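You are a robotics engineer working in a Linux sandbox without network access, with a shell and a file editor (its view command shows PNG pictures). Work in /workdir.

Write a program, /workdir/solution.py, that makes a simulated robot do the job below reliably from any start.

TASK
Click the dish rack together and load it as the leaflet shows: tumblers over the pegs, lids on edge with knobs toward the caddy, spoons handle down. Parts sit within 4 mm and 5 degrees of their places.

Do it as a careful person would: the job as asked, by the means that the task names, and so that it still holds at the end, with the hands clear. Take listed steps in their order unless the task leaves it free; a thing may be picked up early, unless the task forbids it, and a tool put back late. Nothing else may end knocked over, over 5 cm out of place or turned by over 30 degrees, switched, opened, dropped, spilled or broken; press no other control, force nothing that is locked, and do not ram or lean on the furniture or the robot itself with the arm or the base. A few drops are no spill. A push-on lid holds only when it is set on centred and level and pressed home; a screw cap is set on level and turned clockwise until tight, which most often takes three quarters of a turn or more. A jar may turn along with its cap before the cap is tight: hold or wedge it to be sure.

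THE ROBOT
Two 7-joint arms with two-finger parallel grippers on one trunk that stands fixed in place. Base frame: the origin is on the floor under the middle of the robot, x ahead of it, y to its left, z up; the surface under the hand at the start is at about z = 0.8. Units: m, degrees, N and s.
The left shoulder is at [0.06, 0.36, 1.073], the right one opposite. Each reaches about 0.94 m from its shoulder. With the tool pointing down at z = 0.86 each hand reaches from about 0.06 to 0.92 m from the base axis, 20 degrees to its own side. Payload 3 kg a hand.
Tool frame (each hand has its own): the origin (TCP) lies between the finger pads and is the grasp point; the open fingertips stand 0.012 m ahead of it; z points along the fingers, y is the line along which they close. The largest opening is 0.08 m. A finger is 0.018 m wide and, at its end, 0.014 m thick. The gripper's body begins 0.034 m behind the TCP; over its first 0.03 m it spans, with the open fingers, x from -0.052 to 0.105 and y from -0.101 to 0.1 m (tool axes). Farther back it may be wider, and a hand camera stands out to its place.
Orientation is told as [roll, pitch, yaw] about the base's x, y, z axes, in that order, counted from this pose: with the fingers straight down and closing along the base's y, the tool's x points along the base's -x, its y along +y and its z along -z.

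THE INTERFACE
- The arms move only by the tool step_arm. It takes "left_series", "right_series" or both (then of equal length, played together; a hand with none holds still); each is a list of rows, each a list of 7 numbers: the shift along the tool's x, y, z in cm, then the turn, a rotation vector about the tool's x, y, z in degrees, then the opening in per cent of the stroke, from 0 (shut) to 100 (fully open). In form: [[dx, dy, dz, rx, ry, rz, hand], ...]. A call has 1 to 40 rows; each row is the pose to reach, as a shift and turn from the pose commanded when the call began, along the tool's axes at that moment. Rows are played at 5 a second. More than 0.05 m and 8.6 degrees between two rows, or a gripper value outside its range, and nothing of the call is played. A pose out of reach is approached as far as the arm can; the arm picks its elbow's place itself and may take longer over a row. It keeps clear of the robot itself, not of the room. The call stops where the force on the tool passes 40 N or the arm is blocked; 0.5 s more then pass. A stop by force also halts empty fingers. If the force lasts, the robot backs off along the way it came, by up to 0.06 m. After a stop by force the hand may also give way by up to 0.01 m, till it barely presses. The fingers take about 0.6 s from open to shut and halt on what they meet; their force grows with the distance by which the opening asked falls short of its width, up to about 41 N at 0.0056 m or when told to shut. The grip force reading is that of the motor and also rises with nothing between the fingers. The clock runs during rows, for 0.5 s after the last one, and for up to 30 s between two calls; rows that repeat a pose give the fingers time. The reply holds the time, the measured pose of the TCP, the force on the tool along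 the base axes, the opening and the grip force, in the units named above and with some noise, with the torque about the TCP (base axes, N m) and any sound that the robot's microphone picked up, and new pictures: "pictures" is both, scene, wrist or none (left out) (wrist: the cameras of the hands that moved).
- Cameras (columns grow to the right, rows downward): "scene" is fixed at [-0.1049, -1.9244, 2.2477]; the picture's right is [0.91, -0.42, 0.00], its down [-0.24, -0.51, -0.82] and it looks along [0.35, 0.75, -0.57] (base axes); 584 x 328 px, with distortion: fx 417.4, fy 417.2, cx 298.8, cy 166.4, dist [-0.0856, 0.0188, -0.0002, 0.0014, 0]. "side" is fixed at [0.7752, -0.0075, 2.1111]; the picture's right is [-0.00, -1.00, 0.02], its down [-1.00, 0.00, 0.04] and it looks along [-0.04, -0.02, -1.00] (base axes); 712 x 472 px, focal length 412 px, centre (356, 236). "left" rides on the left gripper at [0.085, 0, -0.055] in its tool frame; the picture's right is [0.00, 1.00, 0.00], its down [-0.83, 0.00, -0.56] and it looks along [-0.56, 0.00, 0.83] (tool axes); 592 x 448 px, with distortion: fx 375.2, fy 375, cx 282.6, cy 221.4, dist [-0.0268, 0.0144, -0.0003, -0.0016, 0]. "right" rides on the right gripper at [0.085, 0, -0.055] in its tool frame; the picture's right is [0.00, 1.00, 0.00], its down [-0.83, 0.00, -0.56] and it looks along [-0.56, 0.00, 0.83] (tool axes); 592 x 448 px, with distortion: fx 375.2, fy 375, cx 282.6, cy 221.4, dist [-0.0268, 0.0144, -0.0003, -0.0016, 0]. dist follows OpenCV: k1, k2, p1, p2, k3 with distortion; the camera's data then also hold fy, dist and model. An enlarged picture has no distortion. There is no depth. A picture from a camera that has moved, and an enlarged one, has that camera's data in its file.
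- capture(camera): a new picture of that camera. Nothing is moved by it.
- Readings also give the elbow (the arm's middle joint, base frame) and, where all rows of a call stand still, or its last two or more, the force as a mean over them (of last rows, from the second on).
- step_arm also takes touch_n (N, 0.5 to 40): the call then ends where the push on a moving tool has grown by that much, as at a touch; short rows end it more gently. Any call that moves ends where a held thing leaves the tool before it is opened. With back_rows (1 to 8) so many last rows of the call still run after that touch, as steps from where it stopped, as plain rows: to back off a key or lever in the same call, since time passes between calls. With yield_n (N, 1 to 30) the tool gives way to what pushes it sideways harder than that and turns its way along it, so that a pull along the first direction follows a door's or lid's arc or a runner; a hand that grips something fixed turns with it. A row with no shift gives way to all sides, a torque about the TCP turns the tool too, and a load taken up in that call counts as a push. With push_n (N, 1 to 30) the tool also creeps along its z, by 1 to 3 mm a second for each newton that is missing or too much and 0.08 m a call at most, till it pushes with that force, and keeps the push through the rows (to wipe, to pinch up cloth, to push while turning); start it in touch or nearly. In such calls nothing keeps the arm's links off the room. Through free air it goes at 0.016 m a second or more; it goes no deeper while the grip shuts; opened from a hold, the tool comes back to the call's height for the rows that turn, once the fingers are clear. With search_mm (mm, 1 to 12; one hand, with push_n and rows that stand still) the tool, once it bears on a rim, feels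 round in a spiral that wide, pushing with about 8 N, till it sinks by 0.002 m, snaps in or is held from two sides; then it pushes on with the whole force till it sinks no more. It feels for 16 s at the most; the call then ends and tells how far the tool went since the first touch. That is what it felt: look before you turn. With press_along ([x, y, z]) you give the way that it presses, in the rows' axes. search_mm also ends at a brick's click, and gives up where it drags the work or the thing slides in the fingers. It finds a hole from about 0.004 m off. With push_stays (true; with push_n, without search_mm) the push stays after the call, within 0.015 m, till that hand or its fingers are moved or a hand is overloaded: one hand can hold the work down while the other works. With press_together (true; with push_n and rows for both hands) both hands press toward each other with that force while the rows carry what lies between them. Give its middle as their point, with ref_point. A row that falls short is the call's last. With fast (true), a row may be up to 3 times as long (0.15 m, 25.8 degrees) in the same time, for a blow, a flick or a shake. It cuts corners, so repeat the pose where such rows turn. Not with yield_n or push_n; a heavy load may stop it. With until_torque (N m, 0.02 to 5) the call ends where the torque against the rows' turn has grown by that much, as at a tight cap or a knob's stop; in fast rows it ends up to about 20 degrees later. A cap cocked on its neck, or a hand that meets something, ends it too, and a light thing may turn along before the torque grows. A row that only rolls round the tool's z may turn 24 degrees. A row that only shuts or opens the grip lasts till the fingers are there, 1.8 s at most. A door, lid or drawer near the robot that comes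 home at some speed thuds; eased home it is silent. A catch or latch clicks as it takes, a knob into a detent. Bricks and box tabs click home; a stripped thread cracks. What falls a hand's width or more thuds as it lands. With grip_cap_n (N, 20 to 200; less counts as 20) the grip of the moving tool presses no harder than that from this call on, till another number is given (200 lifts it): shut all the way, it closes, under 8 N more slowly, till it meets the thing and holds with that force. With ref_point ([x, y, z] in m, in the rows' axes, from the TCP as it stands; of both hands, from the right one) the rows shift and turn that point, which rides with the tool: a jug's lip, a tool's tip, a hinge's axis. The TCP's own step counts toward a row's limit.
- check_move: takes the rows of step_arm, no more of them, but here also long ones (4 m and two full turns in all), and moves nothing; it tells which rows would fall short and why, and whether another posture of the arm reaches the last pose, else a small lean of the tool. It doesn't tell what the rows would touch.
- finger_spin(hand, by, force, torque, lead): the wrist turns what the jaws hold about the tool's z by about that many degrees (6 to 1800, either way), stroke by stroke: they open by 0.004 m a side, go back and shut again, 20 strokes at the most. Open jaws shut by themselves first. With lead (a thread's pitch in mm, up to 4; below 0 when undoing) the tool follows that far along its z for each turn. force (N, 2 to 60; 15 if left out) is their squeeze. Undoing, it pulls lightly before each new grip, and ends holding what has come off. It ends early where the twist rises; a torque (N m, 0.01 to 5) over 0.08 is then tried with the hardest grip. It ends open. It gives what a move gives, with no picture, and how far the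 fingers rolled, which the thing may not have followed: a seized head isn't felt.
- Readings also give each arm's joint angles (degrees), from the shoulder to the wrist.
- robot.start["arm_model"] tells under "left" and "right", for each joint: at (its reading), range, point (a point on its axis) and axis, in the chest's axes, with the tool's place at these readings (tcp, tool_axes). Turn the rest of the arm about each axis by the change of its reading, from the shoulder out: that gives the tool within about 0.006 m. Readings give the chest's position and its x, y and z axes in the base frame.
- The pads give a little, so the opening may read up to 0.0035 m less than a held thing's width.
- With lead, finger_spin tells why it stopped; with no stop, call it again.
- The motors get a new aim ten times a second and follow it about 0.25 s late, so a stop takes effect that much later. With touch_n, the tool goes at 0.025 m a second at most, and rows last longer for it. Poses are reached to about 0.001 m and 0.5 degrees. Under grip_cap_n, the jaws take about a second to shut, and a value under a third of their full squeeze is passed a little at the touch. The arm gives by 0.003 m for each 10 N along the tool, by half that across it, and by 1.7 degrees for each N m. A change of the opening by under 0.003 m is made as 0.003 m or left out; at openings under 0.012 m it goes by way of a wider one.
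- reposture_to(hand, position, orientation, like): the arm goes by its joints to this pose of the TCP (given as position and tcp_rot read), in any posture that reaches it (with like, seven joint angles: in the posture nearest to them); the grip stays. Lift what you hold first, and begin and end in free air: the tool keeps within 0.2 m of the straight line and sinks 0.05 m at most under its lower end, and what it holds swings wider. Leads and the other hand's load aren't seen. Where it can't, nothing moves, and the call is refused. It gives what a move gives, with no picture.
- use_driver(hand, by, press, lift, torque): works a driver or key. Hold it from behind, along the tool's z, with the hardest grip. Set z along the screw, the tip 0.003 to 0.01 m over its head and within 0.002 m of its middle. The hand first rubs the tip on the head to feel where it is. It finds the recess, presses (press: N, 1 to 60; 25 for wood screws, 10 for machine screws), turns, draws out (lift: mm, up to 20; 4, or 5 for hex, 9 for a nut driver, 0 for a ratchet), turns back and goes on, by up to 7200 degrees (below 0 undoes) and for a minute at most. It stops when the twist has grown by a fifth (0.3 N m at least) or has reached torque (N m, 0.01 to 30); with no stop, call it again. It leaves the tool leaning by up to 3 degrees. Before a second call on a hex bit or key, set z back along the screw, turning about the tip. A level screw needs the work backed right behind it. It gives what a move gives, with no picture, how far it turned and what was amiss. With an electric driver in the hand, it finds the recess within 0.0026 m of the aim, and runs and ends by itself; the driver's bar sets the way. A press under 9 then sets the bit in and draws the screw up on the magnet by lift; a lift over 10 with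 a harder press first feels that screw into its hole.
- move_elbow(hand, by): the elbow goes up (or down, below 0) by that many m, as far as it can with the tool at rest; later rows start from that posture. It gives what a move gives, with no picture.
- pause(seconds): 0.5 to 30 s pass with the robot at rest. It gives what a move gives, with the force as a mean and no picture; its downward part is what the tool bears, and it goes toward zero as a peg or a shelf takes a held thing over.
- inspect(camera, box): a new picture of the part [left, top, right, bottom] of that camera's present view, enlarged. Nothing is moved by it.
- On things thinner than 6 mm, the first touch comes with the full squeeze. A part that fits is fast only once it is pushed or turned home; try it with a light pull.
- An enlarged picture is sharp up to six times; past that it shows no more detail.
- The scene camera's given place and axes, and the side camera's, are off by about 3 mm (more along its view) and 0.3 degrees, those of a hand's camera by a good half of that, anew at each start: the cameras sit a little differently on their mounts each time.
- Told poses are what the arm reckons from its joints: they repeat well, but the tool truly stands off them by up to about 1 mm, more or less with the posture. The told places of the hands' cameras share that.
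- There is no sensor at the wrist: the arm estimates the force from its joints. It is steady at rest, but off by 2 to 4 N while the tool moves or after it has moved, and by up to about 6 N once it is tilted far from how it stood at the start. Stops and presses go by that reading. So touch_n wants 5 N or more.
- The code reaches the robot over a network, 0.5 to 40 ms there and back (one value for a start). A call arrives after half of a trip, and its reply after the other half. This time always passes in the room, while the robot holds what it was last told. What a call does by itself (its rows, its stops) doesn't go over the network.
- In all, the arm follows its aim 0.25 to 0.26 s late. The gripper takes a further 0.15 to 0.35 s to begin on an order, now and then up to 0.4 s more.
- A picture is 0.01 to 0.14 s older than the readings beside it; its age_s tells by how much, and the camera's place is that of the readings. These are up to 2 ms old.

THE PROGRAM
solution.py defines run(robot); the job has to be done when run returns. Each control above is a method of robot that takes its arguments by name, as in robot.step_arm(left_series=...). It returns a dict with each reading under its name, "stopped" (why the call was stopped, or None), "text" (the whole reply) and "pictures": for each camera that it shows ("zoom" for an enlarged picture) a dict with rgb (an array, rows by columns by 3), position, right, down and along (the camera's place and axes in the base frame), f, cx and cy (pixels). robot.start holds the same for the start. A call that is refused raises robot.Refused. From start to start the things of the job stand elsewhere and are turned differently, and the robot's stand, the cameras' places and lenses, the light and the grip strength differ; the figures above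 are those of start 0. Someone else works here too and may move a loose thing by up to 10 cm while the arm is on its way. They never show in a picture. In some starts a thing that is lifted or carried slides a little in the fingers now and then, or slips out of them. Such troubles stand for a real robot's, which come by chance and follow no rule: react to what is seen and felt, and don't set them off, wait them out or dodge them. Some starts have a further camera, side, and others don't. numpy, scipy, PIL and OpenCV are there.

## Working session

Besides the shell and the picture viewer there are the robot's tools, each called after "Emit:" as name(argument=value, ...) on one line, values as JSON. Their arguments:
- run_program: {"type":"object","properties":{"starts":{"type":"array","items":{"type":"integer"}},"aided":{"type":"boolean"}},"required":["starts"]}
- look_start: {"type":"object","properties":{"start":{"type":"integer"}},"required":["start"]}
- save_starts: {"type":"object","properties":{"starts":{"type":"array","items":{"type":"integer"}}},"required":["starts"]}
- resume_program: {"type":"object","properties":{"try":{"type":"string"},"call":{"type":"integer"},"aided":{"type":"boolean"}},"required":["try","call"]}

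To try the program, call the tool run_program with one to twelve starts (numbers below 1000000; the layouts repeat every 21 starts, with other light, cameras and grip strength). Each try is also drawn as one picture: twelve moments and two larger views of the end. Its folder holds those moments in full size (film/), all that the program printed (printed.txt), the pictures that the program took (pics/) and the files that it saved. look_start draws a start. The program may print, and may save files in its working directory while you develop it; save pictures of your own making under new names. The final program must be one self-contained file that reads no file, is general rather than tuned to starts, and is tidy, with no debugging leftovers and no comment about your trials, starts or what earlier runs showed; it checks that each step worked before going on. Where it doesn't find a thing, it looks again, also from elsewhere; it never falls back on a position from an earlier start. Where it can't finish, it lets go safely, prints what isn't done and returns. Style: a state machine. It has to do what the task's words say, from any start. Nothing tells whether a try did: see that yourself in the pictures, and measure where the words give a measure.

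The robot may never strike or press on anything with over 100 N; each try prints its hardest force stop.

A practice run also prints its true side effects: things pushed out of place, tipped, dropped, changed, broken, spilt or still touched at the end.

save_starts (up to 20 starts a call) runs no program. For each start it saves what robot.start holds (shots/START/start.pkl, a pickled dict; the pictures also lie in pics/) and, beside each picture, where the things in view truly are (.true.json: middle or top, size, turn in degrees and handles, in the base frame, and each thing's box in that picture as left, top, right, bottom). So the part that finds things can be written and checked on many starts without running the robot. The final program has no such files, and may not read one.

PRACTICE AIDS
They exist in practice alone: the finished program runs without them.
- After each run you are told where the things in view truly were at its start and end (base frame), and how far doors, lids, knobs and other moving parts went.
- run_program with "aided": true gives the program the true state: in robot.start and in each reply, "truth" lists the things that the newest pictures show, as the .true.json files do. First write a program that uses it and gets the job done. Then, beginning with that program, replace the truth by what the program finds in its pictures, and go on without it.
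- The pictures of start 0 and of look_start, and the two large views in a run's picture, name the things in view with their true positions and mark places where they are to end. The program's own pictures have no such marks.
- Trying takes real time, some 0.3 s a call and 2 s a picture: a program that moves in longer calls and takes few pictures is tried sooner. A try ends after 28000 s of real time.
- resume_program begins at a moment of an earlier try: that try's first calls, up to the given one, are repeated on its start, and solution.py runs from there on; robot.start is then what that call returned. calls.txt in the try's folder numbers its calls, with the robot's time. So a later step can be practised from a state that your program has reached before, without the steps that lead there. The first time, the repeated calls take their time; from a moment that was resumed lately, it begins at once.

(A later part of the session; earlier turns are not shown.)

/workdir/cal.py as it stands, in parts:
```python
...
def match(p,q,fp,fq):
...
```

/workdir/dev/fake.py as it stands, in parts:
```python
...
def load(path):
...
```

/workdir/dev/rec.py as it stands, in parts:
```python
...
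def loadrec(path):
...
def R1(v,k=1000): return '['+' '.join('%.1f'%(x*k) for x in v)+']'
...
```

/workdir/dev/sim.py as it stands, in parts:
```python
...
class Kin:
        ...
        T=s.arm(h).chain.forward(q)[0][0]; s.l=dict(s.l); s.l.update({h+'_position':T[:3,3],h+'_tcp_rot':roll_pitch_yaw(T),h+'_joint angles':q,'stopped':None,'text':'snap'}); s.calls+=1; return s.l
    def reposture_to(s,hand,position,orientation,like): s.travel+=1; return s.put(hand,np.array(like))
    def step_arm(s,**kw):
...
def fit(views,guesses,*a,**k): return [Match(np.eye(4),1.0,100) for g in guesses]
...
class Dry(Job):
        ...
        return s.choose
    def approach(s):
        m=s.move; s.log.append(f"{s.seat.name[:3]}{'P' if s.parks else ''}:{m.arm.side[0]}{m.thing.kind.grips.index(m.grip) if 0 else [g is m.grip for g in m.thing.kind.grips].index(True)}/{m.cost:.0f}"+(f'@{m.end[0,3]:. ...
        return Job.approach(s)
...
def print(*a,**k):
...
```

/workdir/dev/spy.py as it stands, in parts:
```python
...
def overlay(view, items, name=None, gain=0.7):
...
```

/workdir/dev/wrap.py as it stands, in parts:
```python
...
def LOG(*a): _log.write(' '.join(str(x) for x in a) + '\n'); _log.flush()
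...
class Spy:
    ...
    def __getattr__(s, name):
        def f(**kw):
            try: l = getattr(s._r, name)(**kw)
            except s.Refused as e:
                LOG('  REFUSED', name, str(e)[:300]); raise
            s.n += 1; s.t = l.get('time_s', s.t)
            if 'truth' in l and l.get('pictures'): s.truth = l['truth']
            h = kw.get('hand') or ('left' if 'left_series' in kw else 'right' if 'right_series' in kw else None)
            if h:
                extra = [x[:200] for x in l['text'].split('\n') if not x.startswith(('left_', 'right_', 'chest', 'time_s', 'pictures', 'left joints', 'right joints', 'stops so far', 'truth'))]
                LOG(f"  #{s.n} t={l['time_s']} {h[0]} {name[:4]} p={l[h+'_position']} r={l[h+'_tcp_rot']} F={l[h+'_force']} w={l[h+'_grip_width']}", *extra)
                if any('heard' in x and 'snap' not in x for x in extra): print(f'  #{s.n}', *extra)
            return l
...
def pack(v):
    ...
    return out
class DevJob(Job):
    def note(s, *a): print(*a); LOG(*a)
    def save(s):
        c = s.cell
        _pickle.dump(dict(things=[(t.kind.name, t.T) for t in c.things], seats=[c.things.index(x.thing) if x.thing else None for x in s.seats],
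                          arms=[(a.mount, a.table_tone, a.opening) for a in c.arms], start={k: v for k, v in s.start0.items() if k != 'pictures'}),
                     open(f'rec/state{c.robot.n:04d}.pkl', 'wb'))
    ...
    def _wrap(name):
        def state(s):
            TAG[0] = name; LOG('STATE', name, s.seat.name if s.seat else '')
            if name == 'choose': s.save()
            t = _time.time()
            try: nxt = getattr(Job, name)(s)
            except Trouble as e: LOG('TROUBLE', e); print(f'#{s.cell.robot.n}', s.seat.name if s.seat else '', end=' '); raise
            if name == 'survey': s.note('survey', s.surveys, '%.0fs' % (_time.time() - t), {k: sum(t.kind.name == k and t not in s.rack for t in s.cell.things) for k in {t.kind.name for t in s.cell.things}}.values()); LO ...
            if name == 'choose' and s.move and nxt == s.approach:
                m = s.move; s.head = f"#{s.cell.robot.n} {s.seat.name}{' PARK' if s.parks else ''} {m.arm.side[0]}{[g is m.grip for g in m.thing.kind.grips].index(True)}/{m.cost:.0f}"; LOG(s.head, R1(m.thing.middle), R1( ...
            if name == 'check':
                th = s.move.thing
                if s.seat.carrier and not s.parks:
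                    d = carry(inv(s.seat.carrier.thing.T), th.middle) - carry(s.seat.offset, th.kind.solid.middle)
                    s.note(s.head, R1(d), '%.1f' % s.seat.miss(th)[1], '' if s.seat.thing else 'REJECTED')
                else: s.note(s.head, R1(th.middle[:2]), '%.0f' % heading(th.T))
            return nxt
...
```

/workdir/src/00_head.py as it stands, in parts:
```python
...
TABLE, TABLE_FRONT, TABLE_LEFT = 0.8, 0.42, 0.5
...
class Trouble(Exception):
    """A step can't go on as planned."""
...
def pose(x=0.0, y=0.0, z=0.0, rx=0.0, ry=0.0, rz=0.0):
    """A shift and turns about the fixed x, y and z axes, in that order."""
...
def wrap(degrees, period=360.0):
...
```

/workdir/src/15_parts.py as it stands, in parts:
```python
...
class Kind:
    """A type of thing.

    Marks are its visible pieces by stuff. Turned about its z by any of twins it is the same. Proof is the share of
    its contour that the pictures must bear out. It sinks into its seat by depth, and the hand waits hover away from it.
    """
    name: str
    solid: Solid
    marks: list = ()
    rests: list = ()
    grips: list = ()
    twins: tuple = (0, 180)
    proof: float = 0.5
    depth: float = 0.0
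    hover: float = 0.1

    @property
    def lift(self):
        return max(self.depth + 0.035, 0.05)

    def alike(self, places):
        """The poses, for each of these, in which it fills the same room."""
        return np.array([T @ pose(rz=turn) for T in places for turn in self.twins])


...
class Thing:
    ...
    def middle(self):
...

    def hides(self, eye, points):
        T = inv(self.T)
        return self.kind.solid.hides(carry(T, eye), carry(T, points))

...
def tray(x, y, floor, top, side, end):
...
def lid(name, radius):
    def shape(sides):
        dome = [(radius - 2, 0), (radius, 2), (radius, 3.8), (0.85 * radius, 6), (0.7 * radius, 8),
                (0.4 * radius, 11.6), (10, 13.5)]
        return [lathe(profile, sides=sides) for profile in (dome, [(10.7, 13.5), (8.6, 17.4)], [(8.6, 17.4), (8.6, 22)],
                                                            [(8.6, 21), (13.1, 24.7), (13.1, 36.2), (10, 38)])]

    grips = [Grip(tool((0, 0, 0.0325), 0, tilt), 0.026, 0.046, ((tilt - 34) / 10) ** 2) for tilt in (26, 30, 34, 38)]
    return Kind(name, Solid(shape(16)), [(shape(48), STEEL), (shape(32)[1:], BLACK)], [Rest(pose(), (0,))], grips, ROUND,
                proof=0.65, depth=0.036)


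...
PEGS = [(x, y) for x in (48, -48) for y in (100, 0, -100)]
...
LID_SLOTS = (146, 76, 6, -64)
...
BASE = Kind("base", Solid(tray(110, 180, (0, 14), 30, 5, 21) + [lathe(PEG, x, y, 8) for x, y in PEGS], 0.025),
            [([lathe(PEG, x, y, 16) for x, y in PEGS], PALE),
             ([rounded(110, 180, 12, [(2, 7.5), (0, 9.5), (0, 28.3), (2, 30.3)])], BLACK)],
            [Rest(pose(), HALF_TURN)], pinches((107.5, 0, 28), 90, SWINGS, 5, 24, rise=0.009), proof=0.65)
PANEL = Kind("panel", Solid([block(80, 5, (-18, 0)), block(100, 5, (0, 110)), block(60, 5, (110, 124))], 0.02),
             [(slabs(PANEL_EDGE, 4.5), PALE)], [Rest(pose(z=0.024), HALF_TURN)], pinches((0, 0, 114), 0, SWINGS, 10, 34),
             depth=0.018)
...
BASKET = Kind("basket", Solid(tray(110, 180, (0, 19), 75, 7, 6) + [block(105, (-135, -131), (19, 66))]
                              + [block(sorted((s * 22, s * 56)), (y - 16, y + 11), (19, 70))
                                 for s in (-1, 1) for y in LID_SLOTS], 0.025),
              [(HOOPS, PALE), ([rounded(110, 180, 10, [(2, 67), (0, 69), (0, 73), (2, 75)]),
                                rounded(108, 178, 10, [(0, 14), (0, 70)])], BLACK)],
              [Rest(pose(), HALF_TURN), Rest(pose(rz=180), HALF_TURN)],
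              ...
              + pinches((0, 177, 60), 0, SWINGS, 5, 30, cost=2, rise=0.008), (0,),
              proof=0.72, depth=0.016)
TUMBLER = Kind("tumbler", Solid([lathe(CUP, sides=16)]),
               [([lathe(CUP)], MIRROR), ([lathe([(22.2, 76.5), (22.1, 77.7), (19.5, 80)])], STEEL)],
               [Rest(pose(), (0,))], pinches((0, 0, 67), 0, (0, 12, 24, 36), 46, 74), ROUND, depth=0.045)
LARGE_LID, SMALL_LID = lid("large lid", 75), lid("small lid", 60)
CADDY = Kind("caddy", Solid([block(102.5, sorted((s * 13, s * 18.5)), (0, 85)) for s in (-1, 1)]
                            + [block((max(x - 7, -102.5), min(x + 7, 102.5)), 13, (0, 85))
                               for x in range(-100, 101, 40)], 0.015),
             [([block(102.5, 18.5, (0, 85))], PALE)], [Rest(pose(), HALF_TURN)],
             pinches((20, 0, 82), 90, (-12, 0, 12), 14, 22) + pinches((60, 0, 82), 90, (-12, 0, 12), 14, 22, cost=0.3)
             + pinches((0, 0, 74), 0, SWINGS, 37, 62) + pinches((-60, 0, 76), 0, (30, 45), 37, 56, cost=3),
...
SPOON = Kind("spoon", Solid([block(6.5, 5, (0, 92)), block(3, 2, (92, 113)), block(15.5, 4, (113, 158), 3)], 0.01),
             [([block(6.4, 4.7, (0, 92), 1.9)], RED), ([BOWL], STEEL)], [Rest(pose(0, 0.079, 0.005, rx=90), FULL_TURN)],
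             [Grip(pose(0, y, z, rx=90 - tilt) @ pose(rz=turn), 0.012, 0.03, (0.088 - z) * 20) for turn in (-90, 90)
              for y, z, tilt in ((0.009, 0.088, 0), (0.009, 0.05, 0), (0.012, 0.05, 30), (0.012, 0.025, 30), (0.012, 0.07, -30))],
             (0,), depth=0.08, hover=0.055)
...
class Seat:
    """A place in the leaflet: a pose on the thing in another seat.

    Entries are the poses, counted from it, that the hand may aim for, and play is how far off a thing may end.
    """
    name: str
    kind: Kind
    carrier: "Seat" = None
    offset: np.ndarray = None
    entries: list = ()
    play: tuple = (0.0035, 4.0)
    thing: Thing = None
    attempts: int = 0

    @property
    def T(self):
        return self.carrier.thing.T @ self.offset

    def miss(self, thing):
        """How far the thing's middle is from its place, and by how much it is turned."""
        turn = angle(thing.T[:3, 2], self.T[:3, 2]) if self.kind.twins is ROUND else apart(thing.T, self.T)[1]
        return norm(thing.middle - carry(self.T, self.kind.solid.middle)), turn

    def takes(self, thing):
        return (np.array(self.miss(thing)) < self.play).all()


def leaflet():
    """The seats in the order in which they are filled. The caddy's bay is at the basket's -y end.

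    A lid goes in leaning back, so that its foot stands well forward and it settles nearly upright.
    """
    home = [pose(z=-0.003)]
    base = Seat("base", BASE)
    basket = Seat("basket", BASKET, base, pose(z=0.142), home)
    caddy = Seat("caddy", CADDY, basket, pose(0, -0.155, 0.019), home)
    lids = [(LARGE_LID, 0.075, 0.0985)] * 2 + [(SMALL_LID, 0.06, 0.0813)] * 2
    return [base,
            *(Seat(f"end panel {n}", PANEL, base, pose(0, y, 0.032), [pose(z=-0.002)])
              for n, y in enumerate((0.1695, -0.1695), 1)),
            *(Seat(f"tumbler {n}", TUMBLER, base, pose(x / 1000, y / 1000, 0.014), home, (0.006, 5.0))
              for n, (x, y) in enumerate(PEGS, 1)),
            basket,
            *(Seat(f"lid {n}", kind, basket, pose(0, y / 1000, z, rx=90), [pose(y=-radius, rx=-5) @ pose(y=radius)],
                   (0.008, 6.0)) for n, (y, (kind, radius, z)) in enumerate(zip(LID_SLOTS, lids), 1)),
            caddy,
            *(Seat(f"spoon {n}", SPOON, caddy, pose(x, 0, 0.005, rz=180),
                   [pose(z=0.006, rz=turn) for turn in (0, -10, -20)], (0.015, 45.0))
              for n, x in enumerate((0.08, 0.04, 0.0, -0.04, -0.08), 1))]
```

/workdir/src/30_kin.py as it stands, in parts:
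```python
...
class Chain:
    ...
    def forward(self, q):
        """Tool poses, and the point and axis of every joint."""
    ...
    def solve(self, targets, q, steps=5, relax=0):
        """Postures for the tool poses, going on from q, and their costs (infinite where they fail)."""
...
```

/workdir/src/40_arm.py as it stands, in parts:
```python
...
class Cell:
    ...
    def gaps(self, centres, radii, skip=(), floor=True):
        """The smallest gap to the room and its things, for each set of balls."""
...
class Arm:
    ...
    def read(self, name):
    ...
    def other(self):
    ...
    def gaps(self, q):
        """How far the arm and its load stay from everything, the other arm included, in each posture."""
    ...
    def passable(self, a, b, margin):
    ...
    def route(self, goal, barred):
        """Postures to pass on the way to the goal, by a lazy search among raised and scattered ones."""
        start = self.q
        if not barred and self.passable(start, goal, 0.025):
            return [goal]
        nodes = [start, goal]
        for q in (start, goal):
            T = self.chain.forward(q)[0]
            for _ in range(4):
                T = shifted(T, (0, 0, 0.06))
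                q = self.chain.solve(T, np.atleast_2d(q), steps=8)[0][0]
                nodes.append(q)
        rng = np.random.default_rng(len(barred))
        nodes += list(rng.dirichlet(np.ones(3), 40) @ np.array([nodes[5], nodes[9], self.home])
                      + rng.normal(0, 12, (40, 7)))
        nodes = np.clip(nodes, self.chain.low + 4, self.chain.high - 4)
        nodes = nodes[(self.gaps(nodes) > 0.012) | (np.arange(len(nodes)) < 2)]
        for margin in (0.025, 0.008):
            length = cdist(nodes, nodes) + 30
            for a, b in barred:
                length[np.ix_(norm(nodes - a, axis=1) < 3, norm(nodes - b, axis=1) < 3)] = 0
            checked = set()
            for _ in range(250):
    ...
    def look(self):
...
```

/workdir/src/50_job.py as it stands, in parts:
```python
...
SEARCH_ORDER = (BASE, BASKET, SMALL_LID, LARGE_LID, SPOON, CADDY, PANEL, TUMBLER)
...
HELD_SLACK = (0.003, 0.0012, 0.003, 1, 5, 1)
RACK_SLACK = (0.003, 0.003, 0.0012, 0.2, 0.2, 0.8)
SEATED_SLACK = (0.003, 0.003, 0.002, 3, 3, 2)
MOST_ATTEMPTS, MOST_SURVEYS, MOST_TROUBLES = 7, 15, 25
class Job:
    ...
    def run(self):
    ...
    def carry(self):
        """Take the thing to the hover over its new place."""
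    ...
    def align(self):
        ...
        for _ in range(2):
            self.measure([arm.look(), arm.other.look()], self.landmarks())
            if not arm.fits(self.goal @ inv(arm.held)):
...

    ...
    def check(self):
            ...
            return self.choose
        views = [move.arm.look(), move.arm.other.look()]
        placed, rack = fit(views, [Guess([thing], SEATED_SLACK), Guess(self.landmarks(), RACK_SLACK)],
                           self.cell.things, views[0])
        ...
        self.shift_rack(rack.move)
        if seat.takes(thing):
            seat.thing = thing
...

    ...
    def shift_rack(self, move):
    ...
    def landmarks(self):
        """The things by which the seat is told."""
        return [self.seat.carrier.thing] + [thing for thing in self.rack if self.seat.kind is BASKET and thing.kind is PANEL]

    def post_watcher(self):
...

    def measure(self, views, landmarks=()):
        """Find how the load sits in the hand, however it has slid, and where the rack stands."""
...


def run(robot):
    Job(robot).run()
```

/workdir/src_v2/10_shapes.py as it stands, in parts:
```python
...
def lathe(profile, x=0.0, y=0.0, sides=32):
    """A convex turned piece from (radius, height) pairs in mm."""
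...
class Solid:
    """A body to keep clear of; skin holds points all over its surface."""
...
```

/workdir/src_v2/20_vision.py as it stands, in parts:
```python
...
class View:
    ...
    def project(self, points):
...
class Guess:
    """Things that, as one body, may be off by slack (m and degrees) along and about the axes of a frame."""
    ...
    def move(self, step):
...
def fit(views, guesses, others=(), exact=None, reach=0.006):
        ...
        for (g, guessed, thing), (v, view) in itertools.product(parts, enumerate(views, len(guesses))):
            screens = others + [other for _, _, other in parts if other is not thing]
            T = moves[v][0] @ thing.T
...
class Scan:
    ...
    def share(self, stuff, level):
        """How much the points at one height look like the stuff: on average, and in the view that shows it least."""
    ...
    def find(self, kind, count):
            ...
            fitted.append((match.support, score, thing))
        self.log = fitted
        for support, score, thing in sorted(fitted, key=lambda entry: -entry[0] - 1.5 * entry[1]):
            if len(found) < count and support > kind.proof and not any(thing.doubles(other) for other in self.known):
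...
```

```bash
cd /workdir && python - <<'E'
p='src/15_parts.py'; s=open(p).read()
s=s.replace('''    hover: float = 0.1
''','''    hover: float = 0.1
    screen: Solid = None
''')
s=s.replace('''    Marks are its visible pieces by stuff. Turned about its z by any of twins it is the same. Proof is the share of
    its contour that the pictures must bear out. It sinks into its seat by depth, and the hand waits hover away from it.''','''    Marks are its visible pieces by stuff, and the screen is what of itself may hide them. Turned about its z by any
    of twins it is the same. Proof is the share of its contour that the pictures must bear out. It sinks into its seat
    by depth, and the empty hand waits hover away from it.''')
s=s.replace("proof=0.65, depth=0.036)","proof=0.65, depth=0.036, screen=Solid([lathe([(radius - 4, 1), (radius - 4, 2.5)])], 1))")
s=s.replace("proof=0.72, depth=0.016)","proof=0.72, depth=0.016, screen=Solid(tray(103, 173, (0, 1), 72, 1, 1)[1:], 1))")
s=s.replace('''    Entries are the poses, counted from it, that the hand may aim for, and play is how far off a thing may end.''','''    Counted from it, entries are the poses that the hand may aim for and leans those that a thing may settle in.
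    Play is how far off it may end.''')
s=s.replace('''    play: tuple = (0.0035, 4.0)
''','''    play: tuple = (0.0035, 4.0)
    leans: tuple = (pose(),)
''')
a=s.index('def leaflet')
s=s[:a]+'''def lid_seat(number, basket):
    """A lid goes in leaning back, so that its foot stands well forward and it settles nearly upright.

    The last one leans a little more, which lifts the hand over the basket's end wall.
    """
    kind, radius, height = (LARGE_LID, 0.075, 0.0985) if number < 3 else (SMALL_LID, 0.06, 0.0813)
    entry, *leans = (pose(y=-radius, rx=turn) @ pose(y=radius) for turn in (-2 if number < 4 else -4.5, 3, 6, 0, 9, -4, -8))
    return Seat(f"lid {number}", kind, basket, pose(0, LID_SLOTS[number - 1] / 1000, height, rx=90), [entry], (0.009, 5.0),
                leans)


def spoon_seat(number, caddy):
    leans = [pose(rx=rx, ry=ry) for rx, ry in ((0, 0), (6, 0), (-6, 0), (0, 5), (0, -5), (7, 6), (7, -6), (-7, 6), (-7, -6))]
    return Seat(f"spoon {number}", SPOON, caddy, pose(0.12 - 0.04 * number, 0, 0.005, rz=180),
                [pose(z=0.006, rz=turn) for turn in (0, -10, -20)], (0.018, 45.0), leans)


def leaflet():
    """The seats in the order in which they are filled. The caddy's bay is at the basket's -y end."""
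    home = [pose(z=-0.003)]
    base = Seat("base", BASE)
    basket = Seat("basket", BASKET, base, pose(z=0.142), home)
    caddy = Seat("caddy", CADDY, basket, pose(0, -0.155, 0.019), home)
    return [base,
            *(Seat(f"end panel {n}", PANEL, base, pose(0, y, 0.032), home) for n, y in enumerate((0.1695, -0.1695), 1)),
            *(Seat(f"tumbler {n}", TUMBLER, base, pose(x / 1000, y / 1000, 0.014), home, (0.006, 5.0))
              for n, (x, y) in enumerate(PEGS, 1)),
            basket, *(lid_seat(n, basket) for n in range(1, 5)),
            caddy, *(spoon_seat(n, caddy) for n in range(1, 6))]
'''
s=s.replace('''    def hides(self, eye, points):
        T = inv(self.T)
''','''    @property
    def screens(self):
        return [Thing(Kind("screen", self.kind.screen), self.T)] if self.kind.screen else []

    def hides(self, eye, points):
        T = inv(self.T)
''')
open(p,'w').write(s)

p='src/20_vision.py'; s=open(p).read()
s=s.replace("screens = others + [other for _, _, other in parts if other is not thing]","screens = others + thing.screens + [other for _, _, other in parts if other is not thing]")
s=s.replace("        self.log = fitted\n","")
open(p,'w').write(s)

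p='src/40_arm.py'; s=open(p).read()
a=s.index("        nodes = [start, goal]\n"); b=s.index("        for margin in (0.025, 0.008):")
s=s[:a]+'''        share, height = np.array(list(itertools.product(np.linspace(0, 1, 6), np.arange(0, 0.27, 0.044)))).T[..., None]
        between = start + share * (goal - start)
        T = self.chain.forward(between)[0]
        T[:, :3, 3] = (1 - share) * T[0, :3, 3] + share * T[-7, :3, 3] + height * (0, 0, 1)
        between = self.chain.solve(T, between, steps=10)[0]
        rng = np.random.default_rng(len(barred))
        scattered = rng.dirichlet(np.ones(3), 40) @ np.array([between[4], between[-3], self.home])
        nodes = np.clip([start, goal, *between[height[:, 0] + share[:, 0] % 1 > 0], *rng.normal(scattered, 12)],
                        self.chain.low + 4, self.chain.high - 4)
        nodes = nodes[(self.gaps(nodes) > 0.012) | (np.arange(len(nodes)) < 2)]
        tcp = self.chain.forward(nodes)[0][:, :3, 3]
        risk = 4000 * (tcp[:, 2] - TABLE + 3 * np.maximum(0.5 - tcp[:, 0], 0)) ** 2 * bool(self.load)
'''+s[b:]
s=s.replace("            length = cdist(nodes, nodes) + 30\n","            length = cdist(nodes, nodes) + 30 + (risk + risk[:, None]) * cdist(tcp, tcp)\n")
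s=s.replace('''"""Postures to pass on the way to the goal, by a lazy search among raised and scattered ones."""''','''"""Postures to pass on the way to the goal, by a lazy search; a load is kept low and over the table."""''')
s=s.replace("        if not barred and self.passable(start, goal, 0.025):","        if not barred and not self.load and self.passable(start, goal, 0.025):")
open(p,'w').write(s)

p='src/50_job.py'; s=open(p).read()
a=s.index("    def measure(self"); b=s.index("def run(robot)")
s=s[:a]+'''    def match(self, views, poses, slack, frame=None):
        """Fit the thing of the present move, trying these poses in turn, and with it the rack if it is bound there."""
        thing, tries = self.move.thing, []
        others = [other for other in self.cell.things if other is not thing]
        rack = [Guess(self.landmarks(), RACK_SLACK)] if self.seat.carrier and not self.parks else []
        for n, T in enumerate(poses):
            found, *marks = fit(views, [Guess([Thing(thing.kind, T)], slack, frame), *rack], others, views[0])
            tries.append((found.support - n / 200, found.move @ T, marks))
            if found.support > 0.8:
                break
        support, T, marks = max(tries, key=lambda entry: entry[0])
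        if support < 0.35:
            raise Trouble(f"the {thing.kind.name} isn't seen where it should be")
        thing.T = T
        for mark in marks:
            self.shift_rack(mark.move)

    def measure(self, views):
        """Find how the load sits in the hand, however it has slid."""
        arm = self.move.arm
        self.match(views, [arm.T @ pose(ry=slide) @ arm.held for slide in (0, -5, 5, -10, 10)], HELD_SLACK, arm.T)
        arm.held = inv(arm.T) @ arm.load.T


'''+s[b:]
s=s.replace("self.measure([arm.look(), arm.other.look()], self.landmarks())","self.measure([arm.look(), arm.other.look()])")
a=s.index("        views = [move.arm.look(), move.arm.other.look()]\n        placed"); b=s.index("        if seat.takes(thing):")
s=s[:a]+"        self.match([move.arm.look(), move.arm.other.look()], [seat.T @ lean for lean in seat.leans], SEATED_SLACK)\n"+s[b:]
s=s.replace('''        return [self.seat.carrier.thing] + [thing for thing in self.rack if self.seat.kind is BASKET and thing.kind is PANEL]
''','''        further = {BASKET: PANEL, SPOON: BASKET}.get(self.seat.kind)
        return [self.seat.carrier.thing] + [thing for thing in self.rack if thing.kind is further]
''')
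open(p,'w').write(s)
p='src/00_head.py'; s=open(p).read()
open(p,'w').write(s)
E
cat > dev/t19.py <<'E'
exec(open('dev/rec.py').read().split("if __name__")[0])
for n in (360,431,456,481):
    views,gs,others,exact=loadrec(glob.glob(f'runs/025*/rec/{n:04d}_*')[0]); th=gs[0].things[0]; R=0.075 if th.kind is LARGE_LID else 0.06; out=[]
    for a in (3,6,0,9,-4,-8):
        T=th.T@pose(y=-R,rx=a)@pose(y=R); m,b=fit(views,[Guess([Thing(th.kind,T)],SEATED_SLACK),gs[1]],others,exact); z=(m.move@T)[:3,2]
        out.append('%.2f/%.1f'%(m.support,np.degrees(np.arccos(z[2]))))
    print(n,out,b.support)
E
python dev/t19.py; sed -i "s/def approach(s):/def carry(s):\n        r=s.cell.robot; r.top=0; n=r.travel; x=Job.carry(s); s.log.append('h%d:%d'%(r.top*100-80,r.travel-n)) if len(sys.argv)<3 else 0; return x\n    def approach(s):/; s/s.travel+=1; return/s.travel+=1; a=s.arm(hand); s.top=max(getattr(s,'top',0),a.chain.forward(np.linspace(a.q,like,10))[0][:,2,3].max()); return/" dev/sim.py; python dev/sim.py 3; python dev/rec.py 025 2 0.55 517 575 716
```

```text
360 ['0.20/90.6', '0.20/94.2', '0.15/89.9', '0.25/98.9', '0.62/83.3', '0.63/83.3'] 0.7262288771203307
431 ['0.53/93.3', '0.22/91.8', '0.20/89.6', '0.18/95.8', '0.19/86.4', '0.14/80.3'] 0.7258301339220277
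456 ['0.45/94.1', '0.31/95.0', '0.32/89.9', '0.24/98.3', '0.15/88.3', '0.20/83.2'] 0.7545371310650438
481 ['0.39/95.9', '0.31/97.6', '0.36/88.1', '0.24/99.1', '0.20/85.1', '0.16/83.4'] 0.7506570850632021
3 40s 380 147 bas:r5/1@0.76,-0.10,180 h7:1 end:l2/1 h23:3 end:r5/1 h22:3 tum:r4/2 h28:3 tum:r5/2 h28:3 tum:r7/2 h28:3 tum:r2/2 h19:3 tum:r0/1 h28:2 tum:r7/2 h28:4 bas:l3/2 h25:2 lid:r1/2 h35:4 lid:r2/2 h35:3 lid:r1/4 h35:3 lid:r1/4 h34:3 cadP:l5/5@0.64,0.22,90 h17:1 cad:r4/3 h45:3 spo:r0/6 h37:3 spo:r0/6 h37:3 spo:r0/5 h40:3 spo:r0/5 h41:4 spo:r0/5 h41:4
```

View /workdir/v/rec.png

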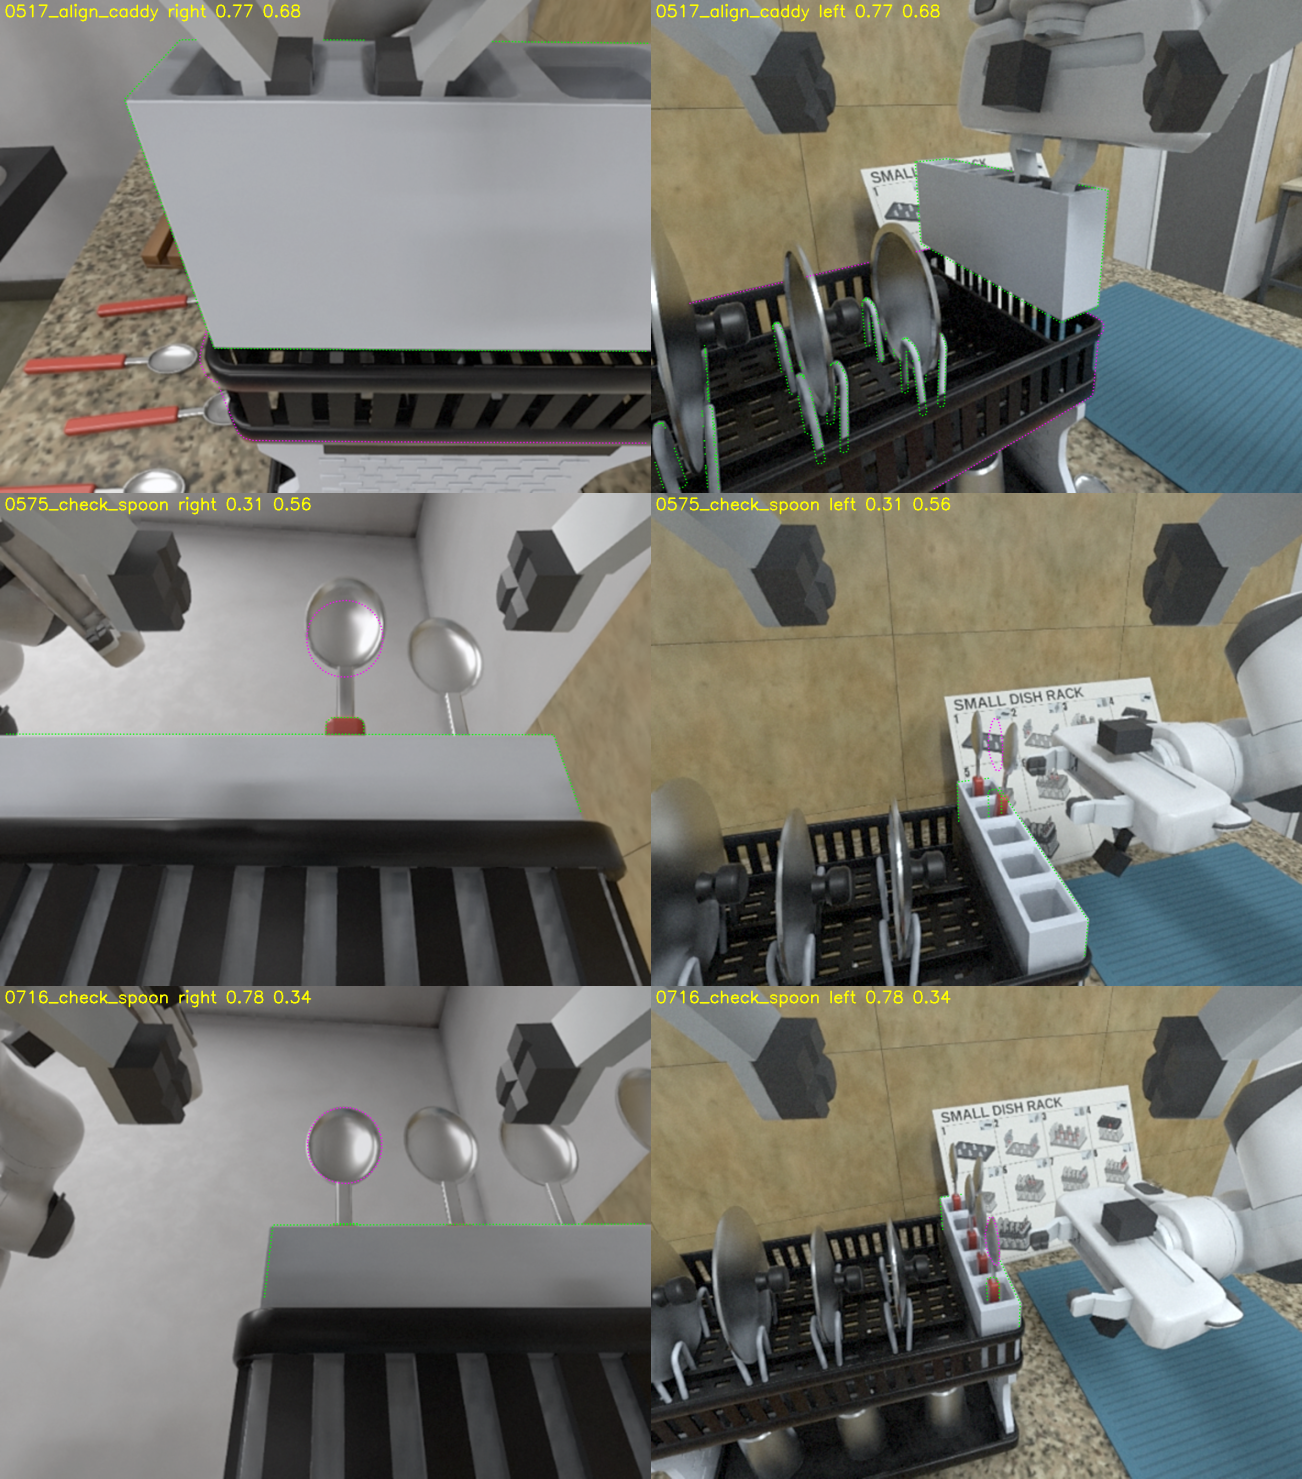

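```bash
cd /workdir && cat > dev/t19.py <<'E'
exec(open('dev/rec.py').read().split("if __name__")[0])
ims=[]
for sl,reach in (((0.002,0.002,0.001,2,2,2),0.006),((0.001,0.001,0.0007,1.5,1,1),0.004)):
  for n in (360,431,456,481):
    views,gs,others,exact=loadrec(glob.glob(f'runs/025*/rec/{n:04d}_*')[0]); th=gs[0].things[0]; R=0.075 if th.kind is LARGE_LID else 0.06; out=[]; best=(0,)
    for a in (3,5,1,7,-1,9,-4,-7):
        T=th.T@pose(y=-R,rx=a)@pose(y=R); m,b=fit(views,[Guess([Thing(th.kind,T)],sl,pose(*carry(T,(0,-R,0)))),gs[1]],others,exact,reach=reach); z=(m.move@T)[:3,2]
        out.append('%.2f/%.1f'%(m.support,np.degrees(np.arccos(z[2])))); best=max(best,(m.support,a,m.move@T,b.move))
    print(n,out,R1((inv(best[3]@th.T)@best[2])[:3,3]))
    if reach<0.005 and n>400:
        for v in views:
            im=overlay(v,[(th.kind,best[2],others+[gs[1].things[0]]+Thing(th.kind,best[2]).screens)])[...,::-1]; u,w=(np.array([v.width,v.height])-v.project(th.middle))*2
            ims.append(cv2.getRectSubPix(np.ascontiguousarray(im),(660,400),(float(u),float(w))))
cv2.imwrite('v/a.png',np.vstack([np.hstack(ims[i:i+2]) for i in range(0,6,2)]))
E
python dev/t19.py
```

```text
360 ['0.20/93.7', '0.19/93.8', '0.16/91.6', '0.20/96.3', '0.18/88.1', '0.22/99.1', '0.62/83.4', '0.64/83.3'] [0.5 -0.8 -10.1]
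431 ['0.53/93.2', '0.52/93.2', '0.37/89.8', '0.23/95.9', '0.18/90.2', '0.21/98.0', '0.17/86.3', '0.16/81.2'] [0.4 -0.3 3.5]
456 ['0.43/93.7', '0.27/93.5', '0.44/93.7', '0.30/95.1', '0.27/89.0', '0.23/98.3', '0.17/86.9', '0.18/83.3'] [1.0 -0.5 2.4]
481 ['0.36/94.9', '0.36/95.1', '0.49/93.6', '0.28/97.9', '0.37/88.5', '0.27/98.8', '0.18/86.0', '0.19/82.9'] [1.4 -0.3 2.6]
360 ['0.17/93.1', '0.15/94.1', '0.16/92.0', '0.20/97.1', '0.13/89.1', '0.19/99.6', '0.41/84.1', '0.63/83.1'] [0.6 -0.7 -10.0]
431 ['0.53/93.0', '0.39/93.4', '0.30/90.3', '0.21/97.0', '0.13/88.4', '0.17/98.6', '0.17/86.2', '0.17/82.7'] [0.2 -0.3 3.6]
456 ['0.36/93.0', '0.32/95.0', '0.25/90.1', '0.32/95.2', '0.26/88.9', '0.23/98.3', '0.12/85.8', '0.19/83.3'] [0.6 0.0 3.2]
481 ['0.32/94.2', '0.33/94.3', '0.38/91.5', '0.13/96.3', '0.37/89.0', '0.12/98.3', '0.18/86.0', '0.14/82.4'] [0.2 0.3 2.2]
```

View /workdir/v/a.png

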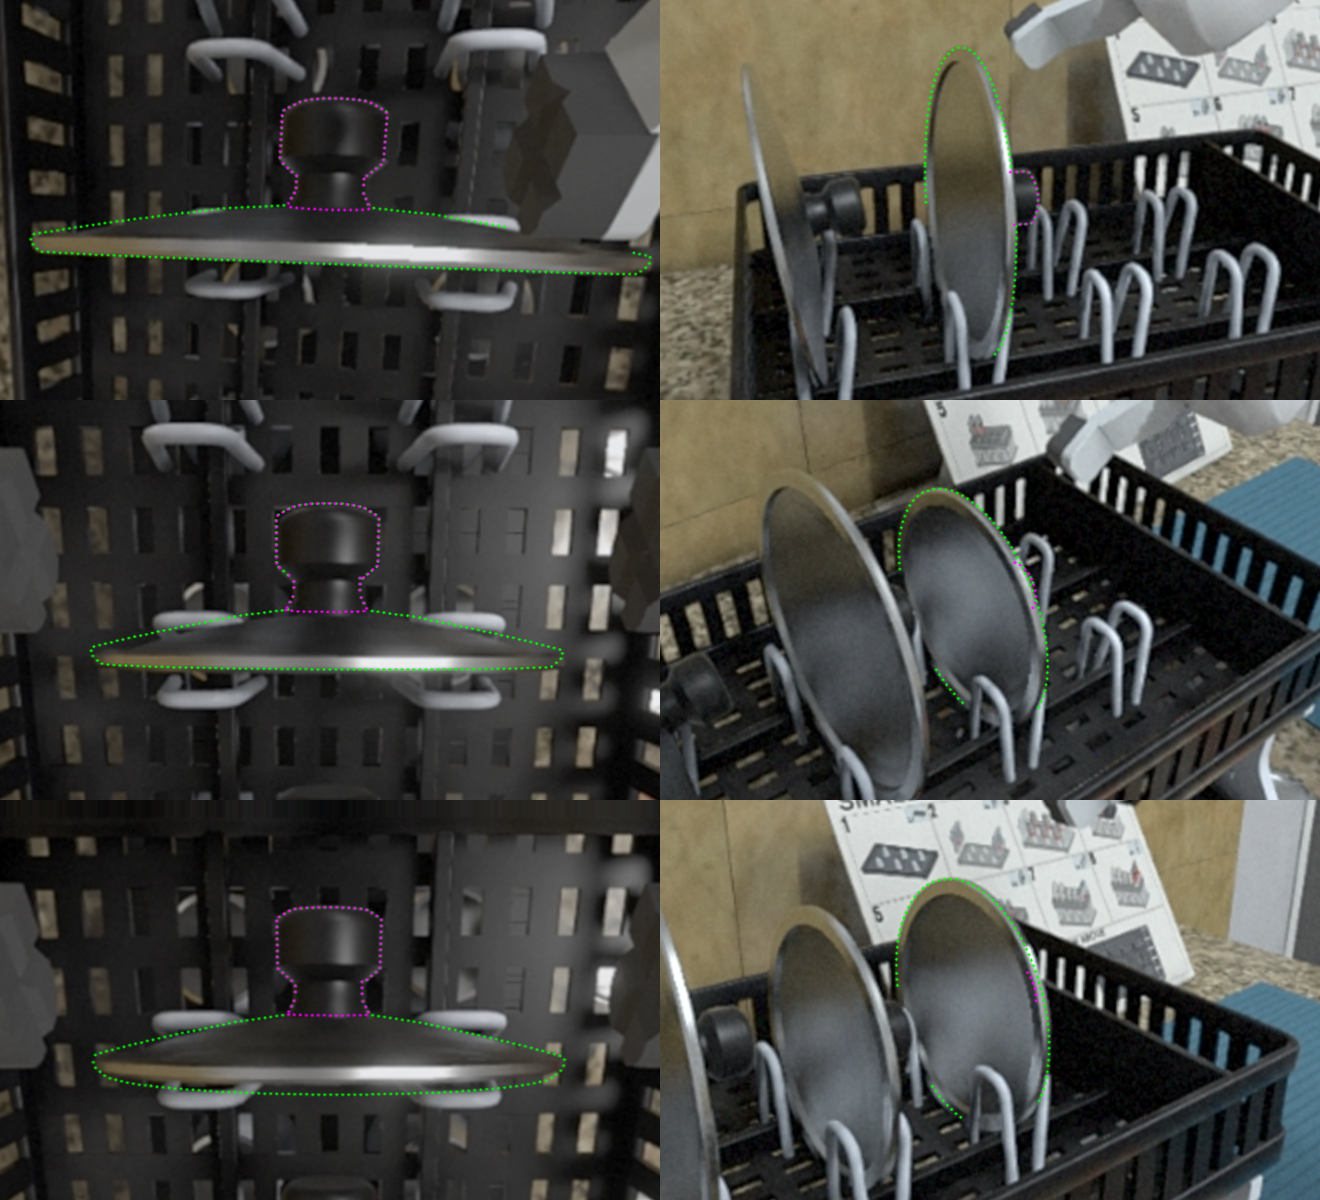

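```bash
cd /workdir && python - <<'E'
p='src/15_parts.py'; s=open(p).read()
s=s.replace("""    entry, *leans = (pose(y=-radius, rx=turn) @ pose(y=radius) for turn in (-2 if number < 4 else -4.5, 3, 6, 0, 9, -4, -8))""","""    entry, *leans = (pose(y=-radius, rx=turn) @ pose(y=radius)
                     for turn in (-2 if number < 4 else -4.5, 3, 1, 5, 7, -1, 9, -4, -7))""")
s=s.replace('''    @property
    def screens(self):''','''    @property
    def foot(self):
        return np.r_[self.middle[:2], carry(self.T, self.kind.solid.corners)[:, 2].min()]

    @property
    def screens(self):''')
open(p,'w').write(s)
p='src/50_job.py'; s=open(p).read()
s=s.replace("SEATED_SLACK = (0.003, 0.003, 0.002, 3, 3, 2)","SEATED_SLACK = (0.002, 0.002, 0.001, 2, 2, 2)")
s=s.replace("[seat.T @ lean for lean in seat.leans], SEATED_SLACK)","[seat.T @ lean for lean in seat.leans], SEATED_SLACK,\n                   pose(*thing.foot))")
s=s.replace("if support < 0.35:","if support < 0.3:")
open(p,'w').write(s)
p='dev/wrap.py'; s=open(p).read()
s=s.replace("""s.note('survey', s.surveys, '%.0fs' % (_time.time() - t), {k: sum(t.kind.name == k and t not in s.rack for t in s.cell.things) for k in {t.kind.name for t in s.cell.things}}.values());""","""s.note('survey', s.surveys, 'missing', [k.name for k in SEARCH_ORDER if sum(t.kind is k for t in s.cell.things) < sum(x.kind is k for x in s.seats)]);""")
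s=s.replace("""s.note(s.head, R1(d), '%.1f' % s.seat.miss(th)[1], '' if s.seat.thing else 'REJECTED')""","""(LOG if s.seat.thing else s.note)(s.head, R1(d), '%.1f' % s.seat.miss(th)[1], '' if s.seat.thing else 'REJECTED')""")
s=s.replace("else: s.note(s.head, R1(th.middle[:2])","else: LOG(s.head, R1(th.middle[:2])")
s=s.replace("print(f'  #{s.n}', *extra)","print(f'  #{s.n}', *[x[:40] for x in extra])")
s=s.replace("""class DevJob(Job):""","""_Scan = Scan
class Scan(_Scan):
    def __init__(s, views, *a, **k):
        _pickle.dump(dict(views=[pack(v) for v in views], guesses=[], others=[(t.kind.name, t.T) for t in a[0]], exact=False), open(f'rec/{views[0].n:04d}_survey.pkl', 'wb'))
        _Scan.__init__(s, views, *a, **k)
class DevJob(Job):""")
open(p,'w').write(s)
E
./mk.sh dev/wrap.py
```

```text
(no output)
```

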